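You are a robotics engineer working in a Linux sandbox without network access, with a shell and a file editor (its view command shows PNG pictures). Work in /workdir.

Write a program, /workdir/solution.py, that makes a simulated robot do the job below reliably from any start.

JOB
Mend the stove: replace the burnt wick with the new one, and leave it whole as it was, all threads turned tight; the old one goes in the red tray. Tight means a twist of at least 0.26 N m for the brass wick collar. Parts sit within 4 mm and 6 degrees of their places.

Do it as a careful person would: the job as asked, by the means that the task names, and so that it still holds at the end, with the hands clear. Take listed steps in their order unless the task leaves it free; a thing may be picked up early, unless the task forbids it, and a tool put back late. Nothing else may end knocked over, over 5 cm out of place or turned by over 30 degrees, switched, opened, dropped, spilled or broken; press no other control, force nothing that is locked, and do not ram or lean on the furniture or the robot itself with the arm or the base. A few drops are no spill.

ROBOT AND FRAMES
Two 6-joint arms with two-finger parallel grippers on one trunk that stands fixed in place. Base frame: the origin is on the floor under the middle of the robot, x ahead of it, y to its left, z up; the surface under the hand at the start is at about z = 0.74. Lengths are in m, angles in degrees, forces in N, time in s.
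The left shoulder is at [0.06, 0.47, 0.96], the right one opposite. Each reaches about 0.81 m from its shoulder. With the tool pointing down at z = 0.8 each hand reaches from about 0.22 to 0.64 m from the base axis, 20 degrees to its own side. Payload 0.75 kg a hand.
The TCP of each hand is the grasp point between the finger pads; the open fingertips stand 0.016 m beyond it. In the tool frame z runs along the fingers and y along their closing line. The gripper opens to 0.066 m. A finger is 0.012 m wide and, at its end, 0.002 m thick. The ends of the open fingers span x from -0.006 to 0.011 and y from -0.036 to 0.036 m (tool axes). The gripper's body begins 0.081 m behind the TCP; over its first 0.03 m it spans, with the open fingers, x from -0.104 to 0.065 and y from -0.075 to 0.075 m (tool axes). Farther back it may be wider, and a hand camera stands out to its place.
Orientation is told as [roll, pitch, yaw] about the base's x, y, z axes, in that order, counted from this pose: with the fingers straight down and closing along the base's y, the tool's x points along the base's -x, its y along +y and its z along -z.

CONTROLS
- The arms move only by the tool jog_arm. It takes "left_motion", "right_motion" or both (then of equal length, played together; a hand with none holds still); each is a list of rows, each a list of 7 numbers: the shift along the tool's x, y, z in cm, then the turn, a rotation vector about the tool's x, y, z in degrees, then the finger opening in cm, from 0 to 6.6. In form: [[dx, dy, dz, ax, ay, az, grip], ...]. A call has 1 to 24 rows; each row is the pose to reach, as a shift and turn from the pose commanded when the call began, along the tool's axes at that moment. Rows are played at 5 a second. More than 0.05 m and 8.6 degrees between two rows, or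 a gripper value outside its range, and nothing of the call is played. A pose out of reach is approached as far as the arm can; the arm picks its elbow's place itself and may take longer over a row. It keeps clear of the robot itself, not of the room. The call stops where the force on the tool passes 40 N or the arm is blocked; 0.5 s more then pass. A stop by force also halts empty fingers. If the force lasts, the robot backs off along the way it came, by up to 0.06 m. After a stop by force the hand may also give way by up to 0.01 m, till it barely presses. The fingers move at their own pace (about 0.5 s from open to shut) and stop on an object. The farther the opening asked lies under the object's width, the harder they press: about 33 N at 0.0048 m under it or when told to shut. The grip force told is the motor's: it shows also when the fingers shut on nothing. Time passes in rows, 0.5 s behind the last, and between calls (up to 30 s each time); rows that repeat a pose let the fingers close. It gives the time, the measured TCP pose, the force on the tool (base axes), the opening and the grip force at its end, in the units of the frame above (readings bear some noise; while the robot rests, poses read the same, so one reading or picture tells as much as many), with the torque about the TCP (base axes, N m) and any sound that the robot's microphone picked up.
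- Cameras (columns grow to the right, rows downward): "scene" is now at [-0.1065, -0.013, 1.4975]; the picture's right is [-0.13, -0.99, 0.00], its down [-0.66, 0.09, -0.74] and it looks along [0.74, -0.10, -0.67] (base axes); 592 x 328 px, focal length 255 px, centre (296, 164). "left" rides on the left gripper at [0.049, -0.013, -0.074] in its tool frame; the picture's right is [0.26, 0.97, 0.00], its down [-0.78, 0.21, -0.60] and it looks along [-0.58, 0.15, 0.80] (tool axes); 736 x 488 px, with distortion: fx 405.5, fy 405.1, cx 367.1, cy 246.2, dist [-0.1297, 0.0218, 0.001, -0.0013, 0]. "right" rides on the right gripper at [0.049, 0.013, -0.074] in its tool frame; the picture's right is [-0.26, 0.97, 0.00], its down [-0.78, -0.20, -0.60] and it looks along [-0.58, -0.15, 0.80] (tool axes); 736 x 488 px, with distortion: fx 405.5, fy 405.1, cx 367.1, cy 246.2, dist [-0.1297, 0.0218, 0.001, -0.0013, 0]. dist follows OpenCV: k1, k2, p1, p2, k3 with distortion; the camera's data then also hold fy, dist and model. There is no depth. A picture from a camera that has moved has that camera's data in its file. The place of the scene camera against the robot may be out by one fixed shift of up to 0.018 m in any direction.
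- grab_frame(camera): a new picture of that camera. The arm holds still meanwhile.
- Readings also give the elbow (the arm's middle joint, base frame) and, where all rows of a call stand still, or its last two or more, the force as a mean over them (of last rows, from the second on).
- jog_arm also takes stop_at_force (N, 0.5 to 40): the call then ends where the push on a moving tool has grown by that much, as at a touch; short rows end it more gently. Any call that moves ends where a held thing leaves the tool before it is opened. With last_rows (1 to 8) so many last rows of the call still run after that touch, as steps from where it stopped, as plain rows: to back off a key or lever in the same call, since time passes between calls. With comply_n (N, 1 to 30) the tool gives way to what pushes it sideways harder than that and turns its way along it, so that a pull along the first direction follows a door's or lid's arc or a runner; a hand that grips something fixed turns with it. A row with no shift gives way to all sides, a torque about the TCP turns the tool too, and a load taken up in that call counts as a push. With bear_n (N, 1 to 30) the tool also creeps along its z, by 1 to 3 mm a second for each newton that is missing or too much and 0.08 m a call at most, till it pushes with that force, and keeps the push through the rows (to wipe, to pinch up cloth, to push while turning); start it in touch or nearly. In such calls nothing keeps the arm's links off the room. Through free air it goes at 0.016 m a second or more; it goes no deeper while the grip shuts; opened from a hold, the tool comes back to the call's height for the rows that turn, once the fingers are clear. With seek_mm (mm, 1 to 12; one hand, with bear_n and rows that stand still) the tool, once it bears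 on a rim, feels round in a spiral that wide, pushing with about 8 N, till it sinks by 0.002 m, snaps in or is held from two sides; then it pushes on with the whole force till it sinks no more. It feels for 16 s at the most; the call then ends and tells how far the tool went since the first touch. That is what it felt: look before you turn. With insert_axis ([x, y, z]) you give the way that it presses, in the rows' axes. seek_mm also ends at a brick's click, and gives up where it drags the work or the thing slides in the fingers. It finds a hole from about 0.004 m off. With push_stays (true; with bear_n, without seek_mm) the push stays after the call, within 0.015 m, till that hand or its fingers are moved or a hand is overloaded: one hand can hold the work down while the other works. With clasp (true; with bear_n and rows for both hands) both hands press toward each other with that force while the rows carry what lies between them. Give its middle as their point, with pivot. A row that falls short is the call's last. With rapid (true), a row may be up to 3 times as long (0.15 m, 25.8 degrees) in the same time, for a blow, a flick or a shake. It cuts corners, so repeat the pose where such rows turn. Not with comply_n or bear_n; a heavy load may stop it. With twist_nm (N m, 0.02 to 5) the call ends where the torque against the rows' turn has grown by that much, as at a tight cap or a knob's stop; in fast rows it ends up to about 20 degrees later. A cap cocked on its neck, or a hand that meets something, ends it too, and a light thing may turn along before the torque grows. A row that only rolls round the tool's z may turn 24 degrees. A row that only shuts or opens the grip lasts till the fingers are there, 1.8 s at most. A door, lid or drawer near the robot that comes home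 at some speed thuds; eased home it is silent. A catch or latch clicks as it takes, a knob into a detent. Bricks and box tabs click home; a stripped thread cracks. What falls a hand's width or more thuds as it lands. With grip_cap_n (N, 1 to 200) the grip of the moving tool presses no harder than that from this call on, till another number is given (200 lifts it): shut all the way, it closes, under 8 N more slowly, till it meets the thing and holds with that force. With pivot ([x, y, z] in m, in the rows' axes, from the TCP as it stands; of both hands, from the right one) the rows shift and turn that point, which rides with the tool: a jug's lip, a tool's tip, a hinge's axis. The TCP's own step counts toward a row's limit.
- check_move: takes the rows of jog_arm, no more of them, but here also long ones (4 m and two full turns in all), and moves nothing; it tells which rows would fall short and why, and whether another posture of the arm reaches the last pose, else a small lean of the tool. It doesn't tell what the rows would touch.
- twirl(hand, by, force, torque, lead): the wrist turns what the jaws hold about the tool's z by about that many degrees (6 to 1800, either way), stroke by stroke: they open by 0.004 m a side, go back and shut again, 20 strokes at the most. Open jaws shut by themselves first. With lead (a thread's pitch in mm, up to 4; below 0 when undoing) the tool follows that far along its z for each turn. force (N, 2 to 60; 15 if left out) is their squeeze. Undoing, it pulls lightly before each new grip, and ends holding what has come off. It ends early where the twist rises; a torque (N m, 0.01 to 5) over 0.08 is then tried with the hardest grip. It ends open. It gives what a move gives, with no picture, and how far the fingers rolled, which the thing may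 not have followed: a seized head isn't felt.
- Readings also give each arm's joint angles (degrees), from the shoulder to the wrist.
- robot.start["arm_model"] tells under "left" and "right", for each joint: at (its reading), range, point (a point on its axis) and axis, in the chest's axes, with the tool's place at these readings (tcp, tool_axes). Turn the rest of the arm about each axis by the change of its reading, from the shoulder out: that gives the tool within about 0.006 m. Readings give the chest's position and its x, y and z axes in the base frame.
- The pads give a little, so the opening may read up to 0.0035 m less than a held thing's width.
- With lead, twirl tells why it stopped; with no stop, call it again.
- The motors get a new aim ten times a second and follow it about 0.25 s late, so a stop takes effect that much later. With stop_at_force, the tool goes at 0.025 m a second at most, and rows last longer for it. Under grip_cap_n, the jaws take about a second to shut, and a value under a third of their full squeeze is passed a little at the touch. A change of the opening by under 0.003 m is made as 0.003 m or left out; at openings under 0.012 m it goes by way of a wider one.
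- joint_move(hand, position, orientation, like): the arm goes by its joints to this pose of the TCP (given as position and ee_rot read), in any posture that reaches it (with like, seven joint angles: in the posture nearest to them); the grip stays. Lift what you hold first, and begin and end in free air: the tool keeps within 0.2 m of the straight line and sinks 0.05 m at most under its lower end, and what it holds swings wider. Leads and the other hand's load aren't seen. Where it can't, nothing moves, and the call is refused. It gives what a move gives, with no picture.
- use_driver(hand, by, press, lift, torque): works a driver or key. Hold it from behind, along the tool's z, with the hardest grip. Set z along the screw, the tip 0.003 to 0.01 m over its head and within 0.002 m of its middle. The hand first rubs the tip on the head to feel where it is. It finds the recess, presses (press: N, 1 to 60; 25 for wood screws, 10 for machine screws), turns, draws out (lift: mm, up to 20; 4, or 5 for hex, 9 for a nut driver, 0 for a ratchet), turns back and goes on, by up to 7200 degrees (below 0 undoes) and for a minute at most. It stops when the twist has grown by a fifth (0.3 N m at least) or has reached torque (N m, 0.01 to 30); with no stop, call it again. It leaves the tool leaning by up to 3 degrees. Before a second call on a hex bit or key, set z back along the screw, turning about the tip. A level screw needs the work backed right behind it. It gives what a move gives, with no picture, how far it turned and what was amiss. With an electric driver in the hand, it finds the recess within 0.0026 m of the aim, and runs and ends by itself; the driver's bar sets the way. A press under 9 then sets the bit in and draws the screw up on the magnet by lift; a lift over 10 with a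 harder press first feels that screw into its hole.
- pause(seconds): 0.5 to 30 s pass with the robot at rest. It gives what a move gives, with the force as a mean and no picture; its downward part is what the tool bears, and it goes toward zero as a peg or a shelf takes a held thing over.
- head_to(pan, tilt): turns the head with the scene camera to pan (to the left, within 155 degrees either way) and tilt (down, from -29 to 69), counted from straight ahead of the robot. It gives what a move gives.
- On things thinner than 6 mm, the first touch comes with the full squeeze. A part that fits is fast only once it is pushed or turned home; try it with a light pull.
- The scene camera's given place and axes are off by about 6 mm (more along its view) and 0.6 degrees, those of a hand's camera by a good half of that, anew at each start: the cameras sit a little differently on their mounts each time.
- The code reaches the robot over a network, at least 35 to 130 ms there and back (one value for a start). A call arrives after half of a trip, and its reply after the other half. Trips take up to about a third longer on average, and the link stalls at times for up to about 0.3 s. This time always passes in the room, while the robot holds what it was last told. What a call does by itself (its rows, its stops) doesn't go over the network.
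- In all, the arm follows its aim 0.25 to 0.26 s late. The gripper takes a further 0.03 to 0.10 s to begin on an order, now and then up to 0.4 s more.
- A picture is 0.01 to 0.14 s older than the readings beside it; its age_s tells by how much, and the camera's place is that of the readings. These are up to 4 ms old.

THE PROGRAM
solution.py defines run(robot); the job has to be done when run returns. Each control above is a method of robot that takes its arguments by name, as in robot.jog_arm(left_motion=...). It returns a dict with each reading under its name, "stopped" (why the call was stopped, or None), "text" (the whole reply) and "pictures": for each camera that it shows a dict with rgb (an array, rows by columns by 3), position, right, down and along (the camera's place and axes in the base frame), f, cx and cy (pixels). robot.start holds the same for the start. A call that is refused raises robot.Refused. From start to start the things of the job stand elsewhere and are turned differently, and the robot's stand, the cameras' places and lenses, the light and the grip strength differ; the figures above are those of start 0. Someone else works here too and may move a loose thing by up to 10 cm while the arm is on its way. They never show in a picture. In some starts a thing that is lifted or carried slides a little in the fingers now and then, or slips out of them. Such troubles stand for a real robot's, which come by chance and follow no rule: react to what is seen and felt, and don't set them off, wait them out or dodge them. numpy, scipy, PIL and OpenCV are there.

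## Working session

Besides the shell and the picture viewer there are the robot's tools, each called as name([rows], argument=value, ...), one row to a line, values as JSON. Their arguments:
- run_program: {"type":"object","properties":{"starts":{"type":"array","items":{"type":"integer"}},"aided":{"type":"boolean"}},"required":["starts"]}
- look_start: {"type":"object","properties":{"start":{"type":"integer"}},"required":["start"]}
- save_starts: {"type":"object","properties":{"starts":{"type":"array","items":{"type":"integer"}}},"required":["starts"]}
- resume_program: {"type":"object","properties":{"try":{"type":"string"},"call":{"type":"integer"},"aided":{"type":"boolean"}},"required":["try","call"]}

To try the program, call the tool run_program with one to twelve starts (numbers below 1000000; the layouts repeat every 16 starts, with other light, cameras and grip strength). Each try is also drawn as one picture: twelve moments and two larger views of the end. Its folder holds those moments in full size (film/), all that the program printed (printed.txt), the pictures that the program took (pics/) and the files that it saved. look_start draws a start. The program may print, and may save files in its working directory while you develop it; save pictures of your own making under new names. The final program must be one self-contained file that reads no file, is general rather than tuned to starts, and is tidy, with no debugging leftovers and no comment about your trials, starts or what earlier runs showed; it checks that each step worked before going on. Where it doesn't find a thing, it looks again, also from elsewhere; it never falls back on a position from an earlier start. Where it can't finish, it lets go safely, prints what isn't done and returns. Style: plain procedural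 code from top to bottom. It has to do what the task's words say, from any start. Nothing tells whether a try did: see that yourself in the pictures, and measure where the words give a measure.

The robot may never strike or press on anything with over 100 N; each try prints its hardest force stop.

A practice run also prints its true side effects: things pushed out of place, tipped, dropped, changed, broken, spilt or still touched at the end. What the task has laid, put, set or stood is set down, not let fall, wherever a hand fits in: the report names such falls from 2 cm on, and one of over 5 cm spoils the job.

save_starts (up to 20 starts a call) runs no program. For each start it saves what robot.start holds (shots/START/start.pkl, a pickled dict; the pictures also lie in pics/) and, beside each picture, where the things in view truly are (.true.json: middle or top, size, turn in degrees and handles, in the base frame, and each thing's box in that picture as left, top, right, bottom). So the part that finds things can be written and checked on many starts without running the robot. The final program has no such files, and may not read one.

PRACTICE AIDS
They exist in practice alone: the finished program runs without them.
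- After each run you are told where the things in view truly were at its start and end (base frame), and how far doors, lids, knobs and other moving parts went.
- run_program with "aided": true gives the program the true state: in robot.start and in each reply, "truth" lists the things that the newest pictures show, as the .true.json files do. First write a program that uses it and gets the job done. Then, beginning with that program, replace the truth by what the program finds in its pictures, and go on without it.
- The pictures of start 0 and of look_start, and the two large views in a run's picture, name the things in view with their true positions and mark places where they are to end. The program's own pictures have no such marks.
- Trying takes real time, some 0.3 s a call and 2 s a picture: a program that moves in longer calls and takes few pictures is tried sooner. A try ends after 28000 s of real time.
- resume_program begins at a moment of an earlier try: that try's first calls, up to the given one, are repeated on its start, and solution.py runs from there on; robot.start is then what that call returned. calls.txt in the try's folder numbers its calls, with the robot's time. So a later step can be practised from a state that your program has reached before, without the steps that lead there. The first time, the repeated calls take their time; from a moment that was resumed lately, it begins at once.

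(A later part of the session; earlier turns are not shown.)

```bash
cd /workdir; ls runs/003_start0 runs/003_start0/*/; head -c 3000 runs/003_start0/printed.txt; cat runs/003_start0/calls.txt | cut -c1-250 | head -30
```

```text
runs/003_start0:
calls.txt
film
film.png
pics
printed.txt
solution.py

runs/003_start0/film/:
00_0s.png
01_0s.png
02_5s.png
03_5s.png
04_11s.png
05_11s.png
06_18s.png
07_18s.png
08_20s.png
09_20s.png
10_20s.png
11_20s.png

runs/003_start0/pics/:
000_left.json
000_left.png
000_right.json
000_right.png
000_scene.json
000_scene.png
002_left.json
002_left.png
004_left.json
004_left.png
006_left.json
006_left.png
009_left.json
009_left.png
011_left.json
011_left.png
014_left.json
014_left.png
016_left.json
016_left.png
018_left.json
018_left.png
021_left.json
021_left.png
023_scene.json
023_scene.png
/workdir/runs/003_start0 ['.link', 'solution.py', 'printed.txt', 'pics'] 2 3.13.15 (main, Aug  5 2026, 12:25:43) [GCC 15.3.0] ['Refused', 'start']
left [0.5  0.15 1.08] [0, 0, 0] -> [0.4621, 0.1526, 1.0769] [0.6, 1.1, 0.2] [-1.1, 0.7, -0.3] None []
time_s: 2.0
left_position: [0.4621, 0.1526, 1.0769]
left_ee_rot: [0.6, 1.1, 0.2]
left_force: [-1.1, 0.7, -0.3]
left_ft_torque: [-0.01, 0.05, 0.02]
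left_finger_gap: 0.066
left_finger_force: 0.0
left_joint angles: [38.2, 46.9, 0.0, 12.1, 0.3, 122.4, 38.5]
left_elbow: [0.2642, 0.309, 1.1222]
left hand out of reach, approached as far as the arm can: row 7 (row 7: the arm is stretched; short by 0.014 m and 0.0 degrees)
right_position: [0.3462, -0.0628, 1.0289]
right_ee_rot: [-0.8, 0.8, 0.4]
right_force: [2.9, 2.8, 1.9]
right_ft_torque: [-0.05, 0.0, -0.01]
right_finger_gap: 0.066
right_finger_force: 0.0
right_joint angles: [54.8, 30.8, 0.0, 51.3, 0.2, 99.1, 54.4]
right_elbow: [0.1781, -0.303, 1.1872]
left joints allow a turn about the tool's z of: [210.0, -130.0]
chest position: [-0.0001, 0.0001, 0.9599]
chest axes: [[1.0, 0.0, 0.0], [0.0, 1.0, 0.0], [0.0, 0.0, 1.0]]
head pan, tilt: [-7.4, 42.0]
dict_keys(['stopped', 'text', 'time_s', 'left_position', 'left_ee_rot', 'left_force', 'left_ft_torque', 'left_finger_gap', 'left_finger_force', 'left_joint angles', 'left_elbow', 'left hand out of reach, approached as far as the arm can', 'right_position', 'right_ee_rot', 'right_force', 'right_ft_torque', 'right_finger_gap', 'right_finger_force', 'right_joint angles', 'right_elbow', "left joints allow a turn about the tool's z of", 'chest position', 'chest axes', 'head pan, tilt', 'truth', 'pictures'])
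taken
dict_keys(['stopped', 'text', 'taken', 'truth', 'pictures'])
left [0.62 0.15 1.08] [0, 0, 0] -> [0.4636, 0.1516, 1.0774] [0.2, 0.6, 0.2] [-0.1, -1.4, -0.3] None []
left [0.66 0.2  1.04] [0, -10, 0] -> [0.5038, 0.2007, 1.0304] [0.3, -8.5, 0.1] [6.5, -4.9, 2.7] None []
left [0.66 0.05 1.04] [0, -10, 0] -> [0.5032, 0.1202, 1.0376] [0.2, -9.4, -0.3] [-2.1, 1.5, -0.7] None []
left [0.55 0.15 1.  ] [0, 15, 0] -> [0.3924, 0.2166, 0.9932] [0.5, 15.4, 0.1] [4.5, -3.5, 1.2] None []
left [0.5  0.15 0.98] [0, 0, 0] -> [0.3446, 0.2204, 0.9761] [0.2, 0.6, 0.0] [3.8, -2.0, 0.7] None []
left [0.55 0.15 1.05] [0, 30, 0] -> [0.3908, 0.219, 1.0487] [-0.3, 30.1, -0.5] [-5.4, 3.4, -2.2] None []
left [0.4  0.15 1.  ] [0, 0, 0] -> [0.2446, 0.2195, 0.9977] [0.1, 0.2, -0.2] [2.7, -2.6, 1.3] None []
left [0.36 0.15 0.88] [0, -10, 0] -> [0.2042, 0.2176, 0.8838] [-0.6, -10.6, 0.1] [0.5, -1.2, 1.4] None []
time_s: 19.5
left_position: [0.204, 0.2178, 0.8836]
left_ee_rot: [-0.6, -10.6, 0.0]
left_force: [0.7, -0.5, 2.0]
left_ft_torque: [0.06, 0.06, 0.01]
left_finger_gap: 0.066
left_finger_force: 0.1
left_joint angles: [66.8, -4.6, 0.0, 132.4, -12.8, 48.2, 74.9]
left_elbow: [0.074, 0.438, 1.2639]
right_position: [0.3456, -0.0639, 1.0281]
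right_ee_rot: [-1.1, 1.1, 0.4]
right_force: [-1.3, -3.6, -2.0]
right_ft_torque: [0.07, -0.02, 0.01]
right_fin1 2.0 s jog_arm
2 2.1 s grab_frame
3 3.0 s jog_arm
4 3.1 s grab_frame
5 5.0 s jog_arm
6 5.1 s grab_frame
7 6.7 s jog_arm
8 6.8 s grab_frame
9 9.3 s jog_arm
10 9.4 s grab_frame
11 11.0 s jog_arm
12 11.1 s grab_frame
13 13.2 s jog_arm
14 13.3 s grab_frame
15 15.7 s jog_arm
16 15.8 s grab_frame
17 18.1 s jog_arm
18 18.2 s grab_frame
19 19.5 s head_to
20 19.6 s grab_frame
```

View /workdir/runs/003_start0/film.png

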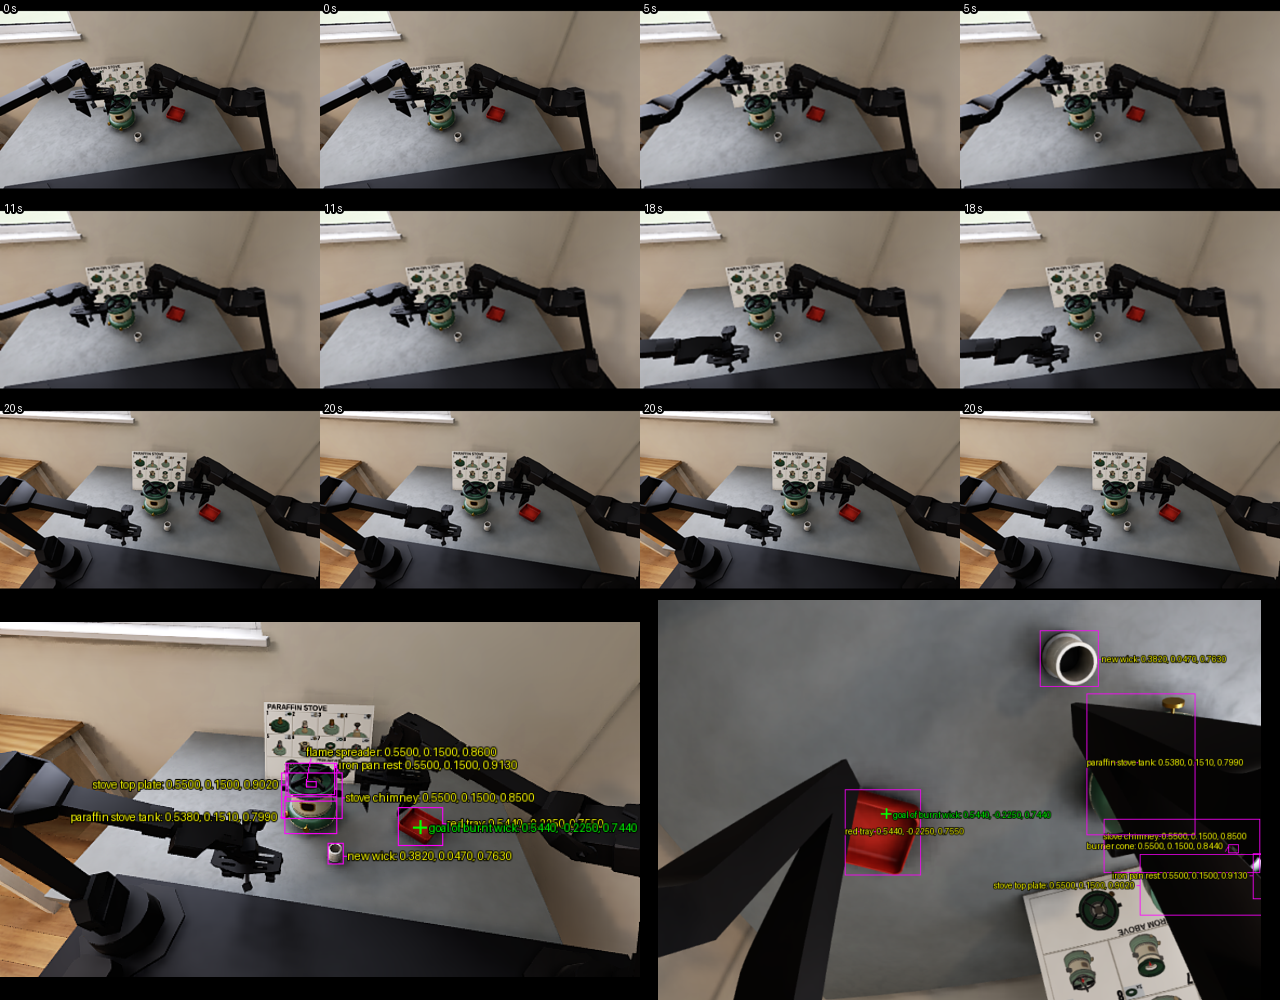

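```bash
cd /workdir; cat > dev/mont.py <<'EOF'
import sys
from PIL import Image, ImageDraw
def mont(files,out,cols=2,scale=1.0,flip=False):
    ims=[Image.open(f).convert('RGB') for f in files]
    if flip: ims=[i.rotate(180) if i.size[0]>600 else i for i in ims]
    w=int(max(i.size[0] for i in ims)*scale);h=int(max(i.size[1] for i in ims)*scale)
    rows=(len(ims)+cols-1)//cols
    W=Image.new('RGB',(w*cols,h*rows))
    for k,(i,f) in enumerate(zip(ims,files)):
        i=i.resize((int(i.size[0]*scale),int(i.size[1]*scale)),Image.LANCZOS)
        ImageDraw.Draw(i).text((3,3),f.split('/')[-1],fill=(255,255,0))
        W.paste(i,((k%cols)*w,(k//cols)*h))
    W.save(out)
if __name__=='__main__':
    mont(sys.argv[5:],sys.argv[1],int(sys.argv[2]),float(sys.argv[3]),int(sys.argv[4]))
EOF
python3 dev/mont.py pics/m.png 2 1 1 runs/003_start0/pics/{004,006,009,011,016,021}_left.png
```

```text
(no output)
```

View /workdir/pics/m.png

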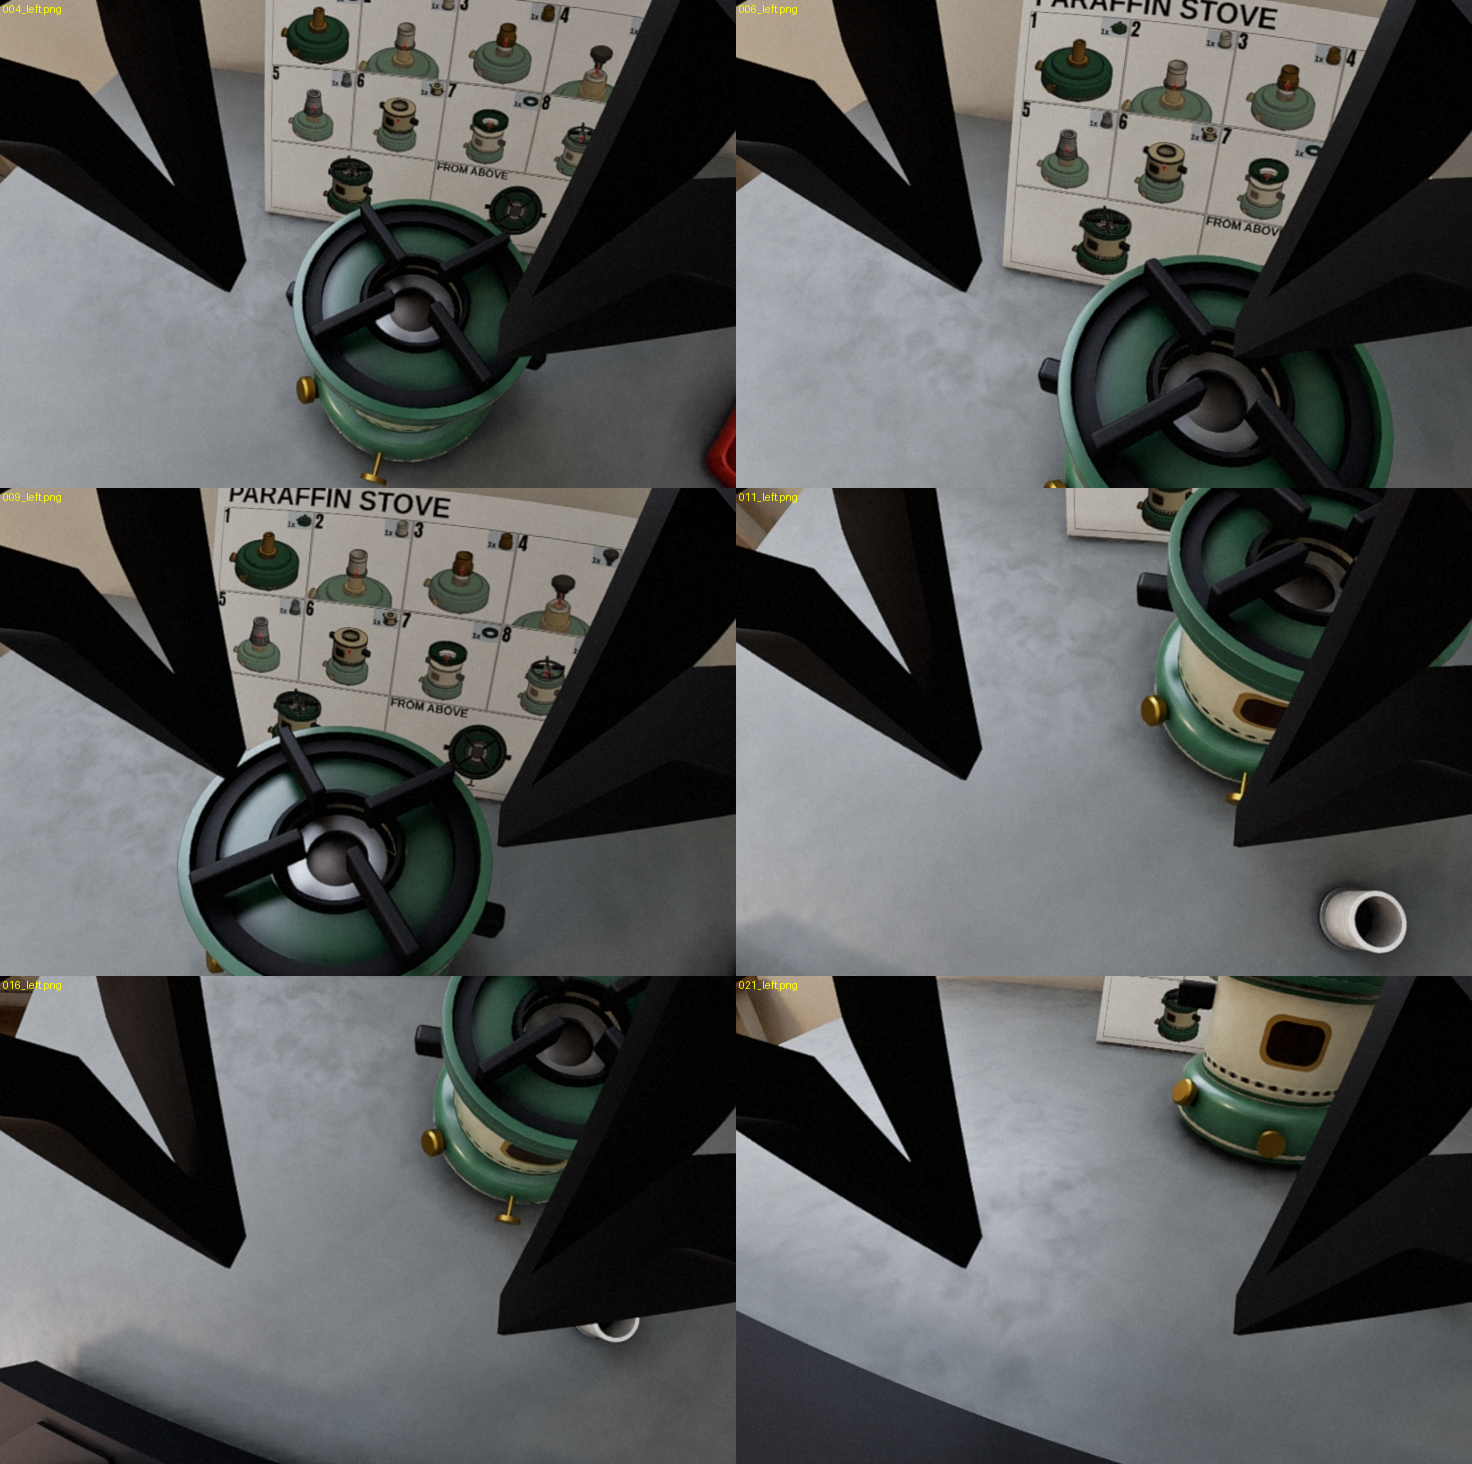

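```bash
cd /workdir; cat > dev/base.py <<'EOF'
import numpy as np, os, sys, time, pickle, json
from scipy.spatial.transform import Rotation as Rot
np.set_printoptions(precision=4,suppress=True,linewidth=160)
R0=np.diag([-1.,1.,-1.])
def rot(rpy): return Rot.from_euler('xyz',rpy,degrees=True).as_matrix()@R0
def rpy_of(R): return Rot.from_matrix(R@R0).as_euler('xyz',degrees=True)
def rv(v): return Rot.from_rotvec(np.asarray(v,float),degrees=True).as_matrix()
class S: pass
def init(robot):
    S.robot=robot; S.r=dict(robot.start); S.log=[]
    S.cmd={h:(np.array(robot.start[h+'_position']),rot(robot.start[h+'_ee_rot'])) for h in ('left','right')}
    S.g={h:robot.start[h+'_finger_gap']*100 for h in ('left','right')}
def note(r):
    S.r.update({k:v for k,v in r.items()}); return r
def show(h,r,tag=''):
    print(tag,h[0],'t',r['time_s'],'cmd',S.cmd[h][0],rpy_of(S.cmd[h][1]).round(1),'->',r[h+'_position'],r[h+'_ee_rot'],'F',r[h+'_force'],r[h+'_ft_torque'],'gap',r[h+'_finger_gap'],r[h+'_finger_force'],r['stopped'],[ (k,v) for k,v in r.items() if ('reach' in k or 'sound' in k)])
def go(h,p,o=None,g=None,step=0.025,astep=6,hold=2,tag='',**kw):
    p=np.array(p,float)
    R=S.cmd[h][1] if o is None else (rot(o) if np.ndim(o)==1 else o)
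    if g is not None: S.g[h]=g
    while True:
        p0,Ra=S.cmd[h]
        d=Ra.T@(p-p0); w=Rot.from_matrix(Ra.T@R).as_rotvec(degrees=True)
        n=int(max(1,np.ceil(np.linalg.norm(d)/step),np.ceil(np.linalg.norm(w)/astep)))
        m=min(n,24-hold)
        rows=[[float(v) for v in (*(d*100*k/n),*(w*k/n),S.g[h])] for k in range(1,m+1)]
        r=note(S.robot.jog_arm(**{h+'_motion':rows+[rows[-1]]*(hold if m==n else 0)},**kw))
        S.cmd[h]=(p0+Ra@d*m/n,Ra@rv(w*m/n))
        if r['stopped'] or any('out of reach' in k for k in r):
            S.cmd[h]=(np.array(r[h+'_position']),rot(r[h+'_ee_rot'])); break
        if m==n: break
    show(h,r,tag)
    return r
def grip(h,g,**kw):
    S.g[h]=g
    r=note(S.robot.jog_arm(**{h+'_motion':[[0,0,0,0,0,0,float(g)]]*3},**kw)); show(h,r,'grip'); return r
def snap(c,tag=''):
    r=S.robot.grab_frame(camera=c); p=r['pictures'][c]
    S.log.append(dict(tag=tag,cam=c,pic=p,read={k:v for k,v in S.r.items() if k not in('pictures','text','truth')},truth=r.get('truth'),cmd=dict(S.cmd)))
    print('snap',len(S.log)-1,c,tag)
    return p
def truth(c='left'):
    r=S.robot.grab_frame(camera=c); t=r['truth']
    t=t['things'] if isinstance(t,dict) else t
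    return {x['name']:x for x in t}
def save():
    pickle.dump(S.log,open('log.pkl','wb'))
def aim(h,p,tilt,spin=0):
    """tool leaning outward from the shoulder by tilt, spun about the vertical relative to the arm plane"""
    sh=np.array([0.06,0.47 if h=='left' else -0.47])
    az=np.degrees(np.arctan2(p[1]-sh[1],p[0]-sh[0]))
    return rv([0,0,az])@rv([0,-tilt,0])@rv([0,0,spin])@R0
def look_from(h,cam,target,roll=0):
    """tool pose that puts the hand camera at cam looking at target"""
    s=1 if h=='left' else -1
    Rc=np.array([[0.26*s,0.97,0],[-0.78,0.21*s,-0.6],[-0.58,0.15*s,0.8]]).T
    u,_,vt=np.linalg.svd(Rc);Rc=u@vt
    z=np.array(target,float)-cam;z/=np.linalg.norm(z)
    x=np.cross([0,0,1.],z);x/=np.linalg.norm(x);y=np.cross(z,x)
    W=np.array([x,y,z]).T@rv([0,0,roll])
    R=W@Rc.T
    return np.array(cam)-R@np.array([0.049,-0.013*s,-0.074]),R
EOF
cat > dev/e2.py <<'EOF'
def run(robot):
    init(robot)
    print(type(robot.start['truth']))
    h='left'
    go('right',[0.3,-0.3,1.05])
    c=np.array([0.55,0.30,0])
    go(h,[0.5,0.3,1.08],[0,-30,0])
    for cam,t in [([0.62,0.30,1.04],[0.85,0.30,0.92]),([0.68,0.32,1.02],[0.85,0.32,0.93]),([0.68,0.22,1.02],[0.85,0.22,0.93]),([0.68,0.14,1.02],[0.85,0.14,0.93])]:
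        p,R=look_from(h,np.array(cam),t)
        go(h,p,R); snap(h)
    go(h,[0.5,0.3,1.08],[0,-30,0])
    for cam,t in [([0.50,0.30,1.10],[0.55,0.30,0.90]),([0.42,0.30,1.04],[0.55,0.30,0.90]),([0.32,0.30,0.96],[0.55,0.30,0.86]),([0.30,0.30,0.90],[0.55,0.30,0.84])]:
        p,R=look_from(h,np.array(cam),t)
        go(h,p,R); snap(h)
    save()
EOF
cat dev/base.py dev/e2.py > solution.py
```

```text
(no output)
```

run_program(starts=[4], aided=true)

```text
start 4: the program ran to its end; ended at 23 s after 19 calls; force stops 0; side effects: none; picture: runs/004_start4/film.png
truly, at the start (base frame, m): new wick middle [0.459, 0.044, 0.763], turned -76.0 degrees; flame spreader middle [0.55, 0.3, 0.86], turned -90.0 degrees; burner cone middle [0.55, 0.3, 0.844], turned -90.0 degrees; stove chimney middle [0.55, 0.3, 0.85], turned -90.0 degrees; stove top plate middle [0.55, 0.3, 0.902], turned -90.0 degrees; iron pan rest middle [0.55, 0.3, 0.913], turned -90.0 degrees; stove scrap top [0.604, -0.051, 0.744], turned -88.0 degrees; paraffin stove tank middle [0.539, 0.301, 0.799], turned -90.0 degrees; red tray middle [0.604, -0.051, 0.755], turned -88.0 degrees
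truly, at the end (base frame, m): new wick middle [0.459, 0.044, 0.763], turned -76.0 degrees; stove chimney middle [0.55, 0.3, 0.85], turned -90.0 degrees; stove top plate middle [0.55, 0.3, 0.902], turned -90.0 degrees; iron pan rest middle [0.55, 0.3, 0.913], turned -90.0 degrees; stove scrap top [0.604, -0.051, 0.744], turned -88.0 degrees; paraffin stove tank middle [0.539, 0.301, 0.799], turned -90.0 degrees
0.5, 0.9, 0.5] F [1.9, 2.7, 1.7] [-0.04, 0.01, -0.03] gap 0.066 0.0 None []
 l t 6.2 cmd [0.5  0.3  1.08] [  0. -30.  -0.] -> [0.4993, 0.3013, 1.0766] [0.4, -29.3, 0.0] F [-3.5, 3.1, -0.6] [0.0, 0.06, -0.06] gap 0.066 0.0 None []
 l t 8.7 cmd [0.6829 0.2985 0.9902] [  6.9 -23.5 -15.3] -> [0.6829, 0.2985, 0.9902] [6.9, -23.5, -15.3] F [0.8, -0.3, -0.1] [0.0, 0.09, 0.04] gap 0.066 0.1 None [('left hand out of reach, approached as far as the arm can', 'row 9 (row 9: the arm is stretched; short by 0.017 m and 1.0 degrees)')]
snap 0 left 
 l t 9.7 cmd [0.6849 0.2979 0.9829] [  6.7 -23.4 -15.4] -> [0.6849, 0.2979, 0.9829] [6.7, -23.4, -15.4] F [0.8, -0.2, -1.9] [0.03, 0.09, 0.05] gap 0.066 0.0 None [('left hand out of reach, approached as far as the arm can', 'row 1 (row 1: the arm is stretched; short by 0.018 m and 0.0 degrees)')]
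snap 1 left 
 l t 10.6 cmd [0.6849 0.298  0.9827] [  6.7 -23.3 -15.4] -> [0.6849, 0.298, 0.9827] [6.7, -23.3, -15.4] F [1.3, -0.6, -1.6] [0.03, 0.02, 0.03] gap 0.066 0.1 None [('left hand out of reach, approached as far as the arm can', 'row 1 (row 1: the arm is stretched; short by 0.02 m and 0.0 degrees)')]
snap 2 left 
 l t 11.6 cmd [0.6852 0.298  0.9824] [  6.7 -23.4 -15.4] -> [0.6852, 0.298, 0.9824] [6.7, -23.4, -15.4] F [1.0, -1.0, -1.6] [0.03, 0.07, 0.01] gap 0.066 0.2 None [('left hand out of reach, approached as far as the arm can', 'row 1 (row 1: the arm is stretched; short by 0.024 m and 0.0 degrees)')]
snap 3 left 
 l t 14.6 cmd [0.5  0.3  1.08] [ -0. -30.   0.] -> [0.4973, 0.3012, 1.0863] [-0.3, -31.0, 0.3] F [5.2, -1.6, 1.6] [0.03, 0.07, -0.03] gap 0.066 0.1 None []
 l t 17.2 cmd [0.5292 0.2941 1.0227] [ -5.7  13.2 -14.5] -> [0.5292, 0.2941, 1.0227] [-5.7, 13.2, -14.5] F [-14.7, 3.5, -11.1] [-0.9, -2.5, 0.33] gap 0.066 0.0 None [('left hand out of reach, approached as far as the arm can', 'row 10 (row 10: joint 5 at its end (1 is at the shoulder); short by 0.004 m and 3.0 degrees)')]
snap 4 left 
 l t 19.1 cmd [0.4783 0.3001 0.9719] [  1.7  -5.9 -15. ] -> [0.4618, 0.3095, 0.9756] [2.0, -1.1, -15.6] F [5.0, -2.4, 0.3] [-0.03, 0.07, -0.03] gap 0.066 0.1 None []
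snap 5 left 
 l t 21.1 cmd [0.4008 0.3001 0.921 ] [  8.5 -28.6 -17.1] -> [0.3814, 0.3102, 0.9356] [9.1, -24.2, -17.8] F [4.2, -1.8, 0.2] [0.01, 0.07, 0.01] gap 0.066 0.1 None []
snap 6 left 
 l t 22.6 cmd [0.3863 0.3001 0.8756] [ 12.2 -38.2 -19.1] -> [0.3631, 0.3125, 0.8967] [12.3, -34.5, -19.4] F [0.1, 0.9, 1.3] [0.06, 0.05, 0.04] gap 0.066 0.0 None []
snap 7 left
```

```bash
cd /workdir; ls runs/004_start4/pics; python3 - <<'EOF'
import pickle
from PIL import Image
L=pickle.load(open('runs/004_start4/log.pkl','rb'))
Image.fromarray(L[0]['pic']['rgb']).rotate(180).resize((1472,976),Image.LANCZOS).save('pics/a.png')
W=Image.new('RGB',(1472,976))
for k,i in enumerate([4,5,6,7]): W.paste(Image.fromarray(L[i]['pic']['rgb']).rotate(180),((k%2)*736,(k//2)*488))
W.save('pics/m.png')
EOF
```

```text
000_left.json
000_left.png
000_right.json
000_right.png
000_scene.json
000_scene.png
005_left.json
005_left.png
007_left.json
007_left.png
009_left.json
009_left.png
012_left.json
012_left.png
016_left.json
016_left.png
018_left.json
018_left.png
020_left.json
020_left.png
023_left.json
023_left.png
```

View /workdir/pics/a.png

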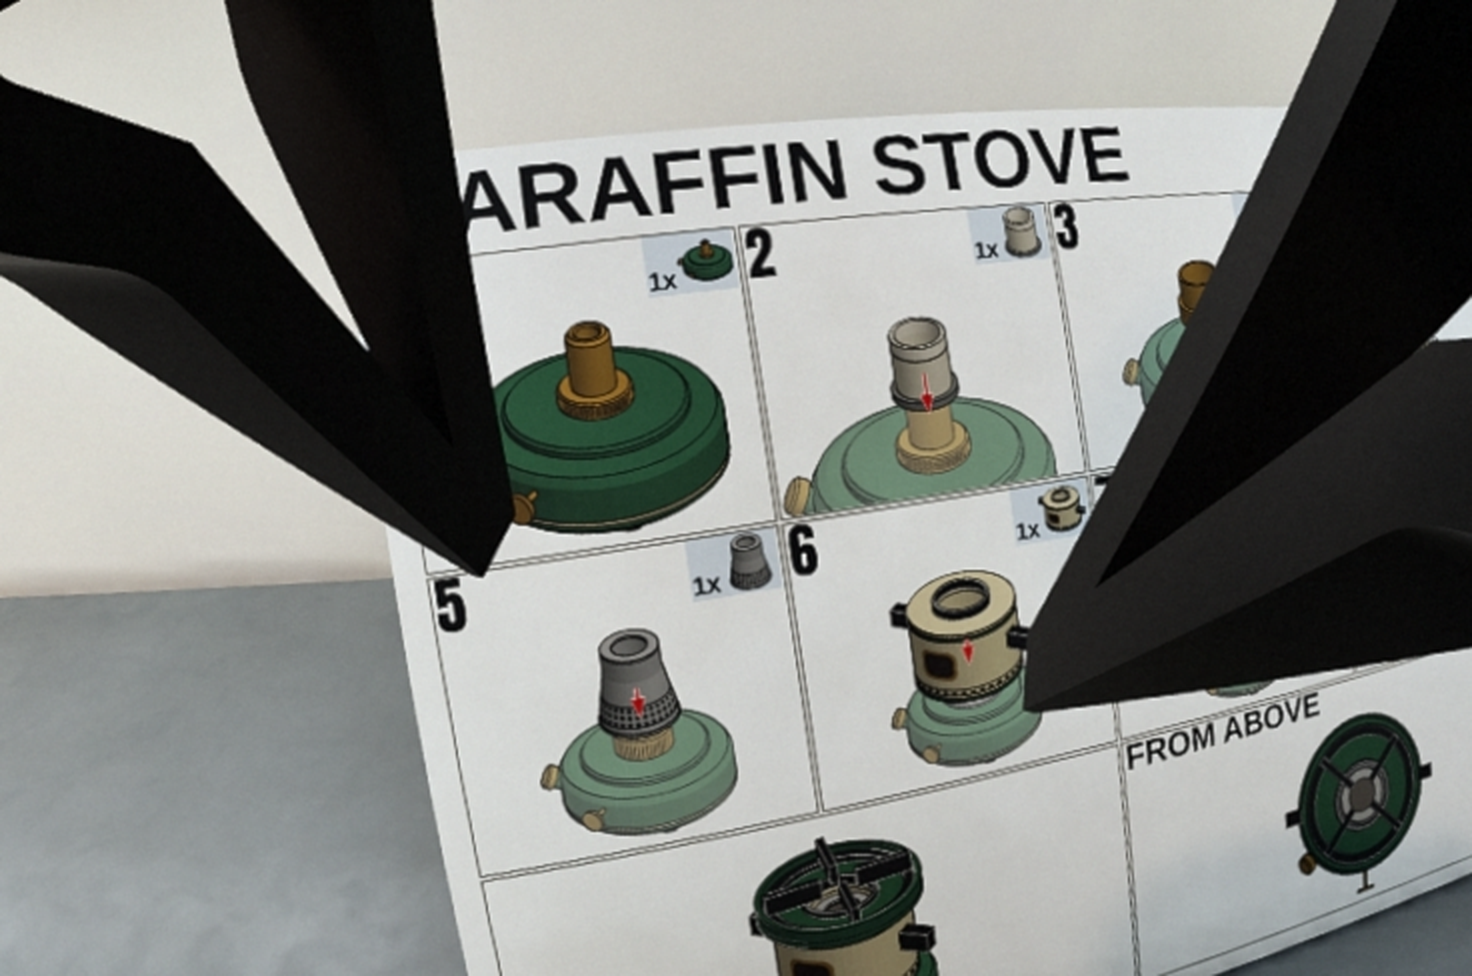

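View /workdir/pics/m.png

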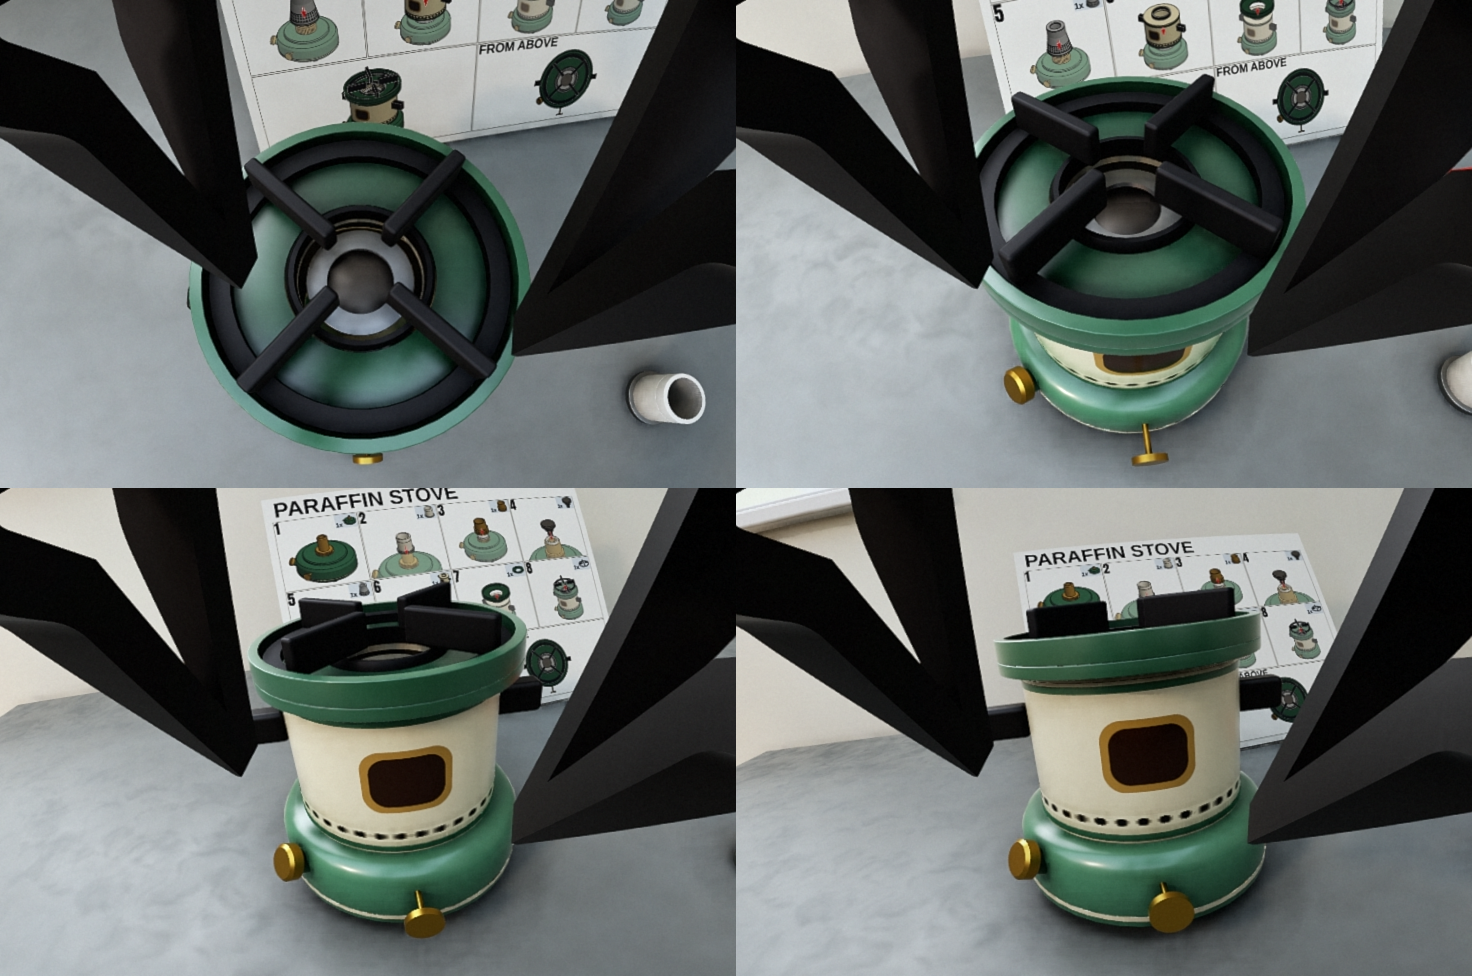

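```bash
cd /workdir; python3 - <<'EOF'
import pickle,numpy as np,sys
sys.path.insert(0,'dev')
from base import *
for i in range(16):
    d=pickle.load(open(f'shots/{i}/start.pkl','rb'))
    for h in ['left']:
        p=d['pictures'][h];R=rot(d[h+'_ee_rot'])
        print(i,h,p['rgb'].shape,p['f'],p.get('fy'),p['cx'],p['cy'],p.get('dist'),p.get('model'),R.T@(p['position']-d[h+'_position']),R.T@p['along'],R.T@p['right'],d['pictures']['scene']['rgb'].shape, 'dist' in d['pictures']['scene'],d['pictures']['right']['f'])
L=pickle.load(open('runs/004_start4/log.pkl','rb'))
print(L[5]['truth'])
EOF
python3 dev/mont.py pics/m.png 4 0.5 1 shots/{0,1,2,3,4,5,6,7,8,9,10,11,12,13,14,15}/pics/000_left.png
```

```text
0 left (488, 736, 3) 405.5 405.1 367.1 246.2 [-0.1297  0.0218  0.001  -0.0013  0.    ] radial [ 0.0483 -0.0124 -0.0742] [-0.5778  0.1516  0.8021] [0.255  0.9669 0.0009] (328, 592, 3) False 405.5
1 left (488, 736, 3) 405.5 405.1 367.1 246.2 [-0.1297  0.0218  0.001  -0.0013  0.    ] radial [ 0.0488 -0.0131 -0.0743] [-0.5763  0.152   0.8029] [0.2553 0.9669 0.0002] (328, 592, 3) False 405.5
2 left (488, 736, 3) 405.5 405.1 367.1 246.2 [-0.1297  0.0218  0.001  -0.0013  0.    ] radial [ 0.0484 -0.0132 -0.0741] [-0.577   0.1535  0.8022] [ 0.2568  0.9665 -0.    ] (328, 592, 3) False 405.5
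3 left (488, 736, 3) 405.5 405.1 367.1 246.2 [-0.1297  0.0218  0.001  -0.0013  0.    ] radial [ 0.0489 -0.0131 -0.0742] [-0.577   0.1536  0.8021] [ 0.2548  0.967  -0.0018] (328, 592, 3) False 405.5
4 left (488, 736, 3) 405.5 405.1 367.1 246.2 [-0.1297  0.0218  0.001  -0.0013  0.    ] radial [ 0.0483 -0.0127 -0.0742] [-0.5771  0.1535  0.8021] [ 0.2568  0.9665 -0.0002] (328, 592, 3) False 405.5
5 left (488, 736, 3) 405.5 405.1 367.1 246.2 [-0.1297  0.0218  0.001  -0.0013  0.    ] radial [ 0.0485 -0.0125 -0.0743] [-0.5759  0.1529  0.8031] [ 0.2558  0.9667 -0.0007] (328, 592, 3) False 405.5
6 left (488, 736, 3) 405.5 405.1 367.1 246.2 [-0.1297  0.0218  0.001  -0.0013  0.    ] radial [ 0.0483 -0.0131 -0.074 ] [-0.5774  0.1523  0.802 ] [0.2555 0.9669 0.0003] (328, 592, 3) False 405.5
7 left (488, 736, 3) 405.5 405.1 367.1 246.2 [-0.1297  0.0218  0.001  -0.0013  0.    ] radial [ 0.0481 -0.0129 -0.074 ] [-0.5765  0.1545  0.8023] [ 0.257   0.9664 -0.0013] (328, 592, 3) False 405.5
8 left (488, 736, 3) 405.5 405.1 367.1 246.2 [-0.1297  0.0218  0.001  -0.0013  0.    ] radial [ 0.0481 -0.0131 -0.0736] [-0.5781  0.1533  0.8015] [ 0.2554  0.9669 -0.0008] (328, 592, 3) False 405.5
9 left (488, 736, 3) 405.5 405.1 367.1 246.2 [-0.1297  0.0218  0.001  -0.0013  0.    ] radial [ 0.0484 -0.0127 -0.0744] [-0.576   0.1535  0.8029] [ 0.255   0.9669 -0.002 ] (328, 592, 3) False 405.5
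10 left (488, 736, 3) 405.5 405.1 367.1 246.2 [-0.1297  0.0218  0.001  -0.0013  0.    ] radial [ 0.0479 -0.0129 -0.0744] [-0.5759  0.1514  0.8034] [0.2557 0.9667 0.0011] (328, 592, 3) False 405.5
11 left (488, 736, 3) 405.5 405.1 367.1 246.2 [-0.1297  0.0218  0.001  -0.0013  0.    ] radial [ 0.0482 -0.0131 -0.0741] [-0.5766  0.1518  0.8028] [0.256  0.9667 0.0012] (328, 592, 3) False 405.5
12 left (488, 736, 3) 405.5 405.1 367.1 246.2 [-0.1297  0.0218  0.001  -0.0013  0.    ] radial [ 0.0488 -0.0124 -0.0741] [-0.5763  0.1519  0.803 ] [0.2556 0.9668 0.0006] (328, 592, 3) False 405.5
13 left (488, 736, 3) 405.5 405.1 367.1 246.2 [-0.1297  0.0218  0.001  -0.0013  0.    ] radial [ 0.0487 -0.0134 -0.0744] [-0.5765  0.1528  0.8027] [0.2566 0.9665 0.0002] (328, 592, 3) False 405.5
14 left (488, 736, 3) 405.5 405.1 367.1 246.2 [-0.1297  0.0218  0.001  -0.0013  0.    ] radial [ 0.0483 -0.0131 -0.0741] [-0.5768  0.1528  0.8025] [0.2563 0.9666 0.0003] (328, 592, 3) False 405.5
15 left (488, 736, 3) 405.5 405.1 367.1 246.2 [-0.1297  0.0218  0.001  -0.0013  0.    ] radial [ 0.0481 -0.0133 -0.0742] [-0.576   0.1539  0.8029] [ 0.2574  0.9664 -0.0007] (328, 592, 3) False 405.5
[{'name': 'new wick', 'centre': [0.459, 0.044, 0.763], 'size': [0.047, 0.047, 0.046], 'yaw': -76.0, 'tilt': 0, 'foot_top_z': [0.74, 0.786]}, {'name': 'flame spreader', 'centre': [0.55, 0.3, 0.86], 'size': [0.045, 0.045, 0.04], 'yaw': -90.0, 'tilt': 0, 'foot_top_z': [0.84, 0.88]}, {'name': 'burner cone', 'centre': [0.55, 0.3, 0.844], 'size': [0.08, 0.08, 0.083], 'yaw': -90.0, 'tilt': 0, 'foot_top_z': [0.803, 0.886]}, {'name': 'stove chimney', 'centre': [0.55, 0.3, 0.85], 'size': [0.204, 0.138, 0.108], 'yaw': -90.0, 'tilt': 0, 'foot_top_z': [0.796, 0.904], 'handles': [[0.55, 0.389, 0.857], [0.55, 0.211, 0.857]]}, {'name':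 'stove top plate', 'centre': [0.55, 0.3, 0.902], 'size': [0.164, 0.164, 0.02], 'yaw': -90.0, 'tilt': 0, 'foot_top_z': [0.892, 0.912]}, {'name': 'iron pan rest', 'centre': [0.55, 0.3, 0.913], 'size': [0.149, 0.149, 0.028], 'yaw': -90.0, 'tilt': 0, 'foot_top_z': [0.899, 0.927]}, {'name': 'stove scrap', 'top': [0.604, -0.051, 0.744], 'size': [0.104, 0.104], 'yaw': -88.0}, {'name': 'paraffin stove tank', 'centre': [0.539, 0.301, 0.799], 'size': [0.174, 0.195, 0.118], 'yaw': -90.0, 'tilt': 0, 'foot_top_z': [0.74, 0.858]}, {'name': 'paraffin stove leaflet', 'centre': [0.823, 0.19, 0.873], 'size': [0.42, 0.193, 0.265], 'yaw': -81.0, 'tilt': 0, 'foot_top_z': [0.74, 1.005]}]
```

View /workdir/pics/m.png

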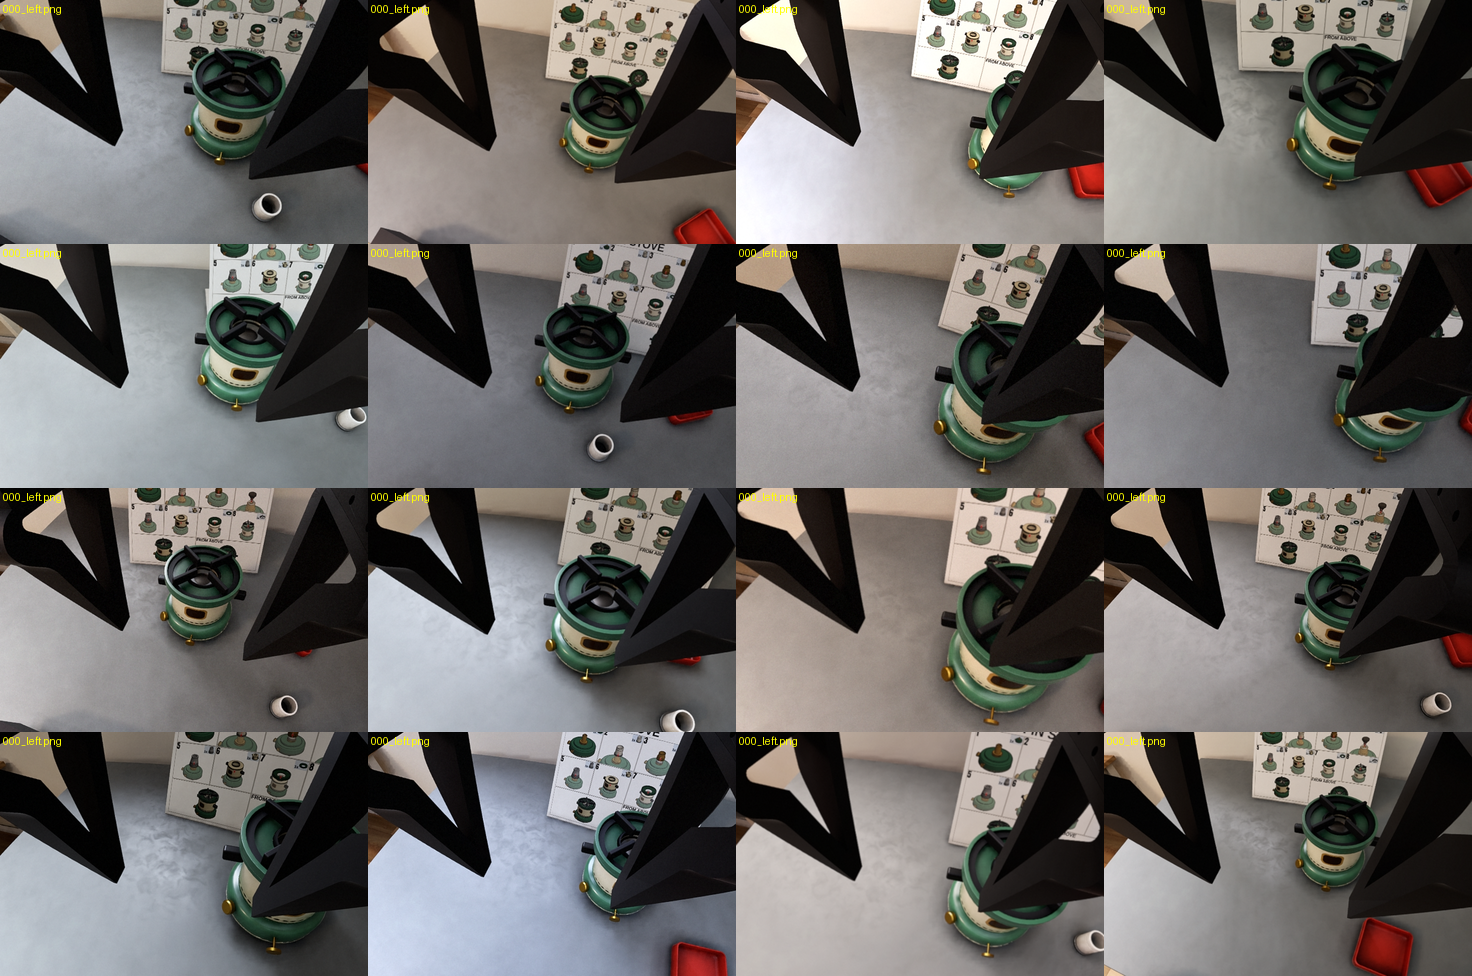

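```bash
cd /workdir; cat > dev/e3.py <<'EOF'
def run(robot):
    init(robot)
    T={x['name']:x for x in robot.start['truth']}
    c=np.array(T['stove chimney']['centre']);c[2]=0.74
    go('right',[0.3,-0.3,1.05])
    h='left'
    go(h,[0.36,0.42,1.03],[0,0,0])
    go(h,[0.36,0.46,0.90],[0,10,0])
    for g in (6.6,4.5,2.5,0.5):
        grip(h,g);snap(h,'fingers')
    grip(h,6.6)
    go(h,[0.36,0.42,1.03],[0,0,0])
    rng=np.random.default_rng(1)
    for d,el,az in [(0.30,55,-20),(0.30,40,-20),(0.28,40,-50),(0.30,55,-60),(0.28,60,10),(0.3,45,15),(0.25,60,-30),(0.33,35,-35),(0.25,50,-35)]:
        t=c+[0,0,0.11]
        cam=t+d*np.array([-np.cos(np.radians(el))*np.cos(np.radians(az)),-np.cos(np.radians(el))*np.sin(np.radians(az)),np.sin(np.radians(el))])
        p,R=look_from(h,cam,t,rng.uniform(-10,10))
        go(h,p,R);snap(h,'stove')
    h='right'
    go(h,[0.36,-0.46,0.90],[0,10,0])
    for g in (6.6,4.5,2.5,0.5):
        grip(h,g);snap(h,'fingers')
    grip(h,6.6)
    save()
EOF
cat dev/base.py dev/e3.py > solution.py
```

```text
(no output)
```

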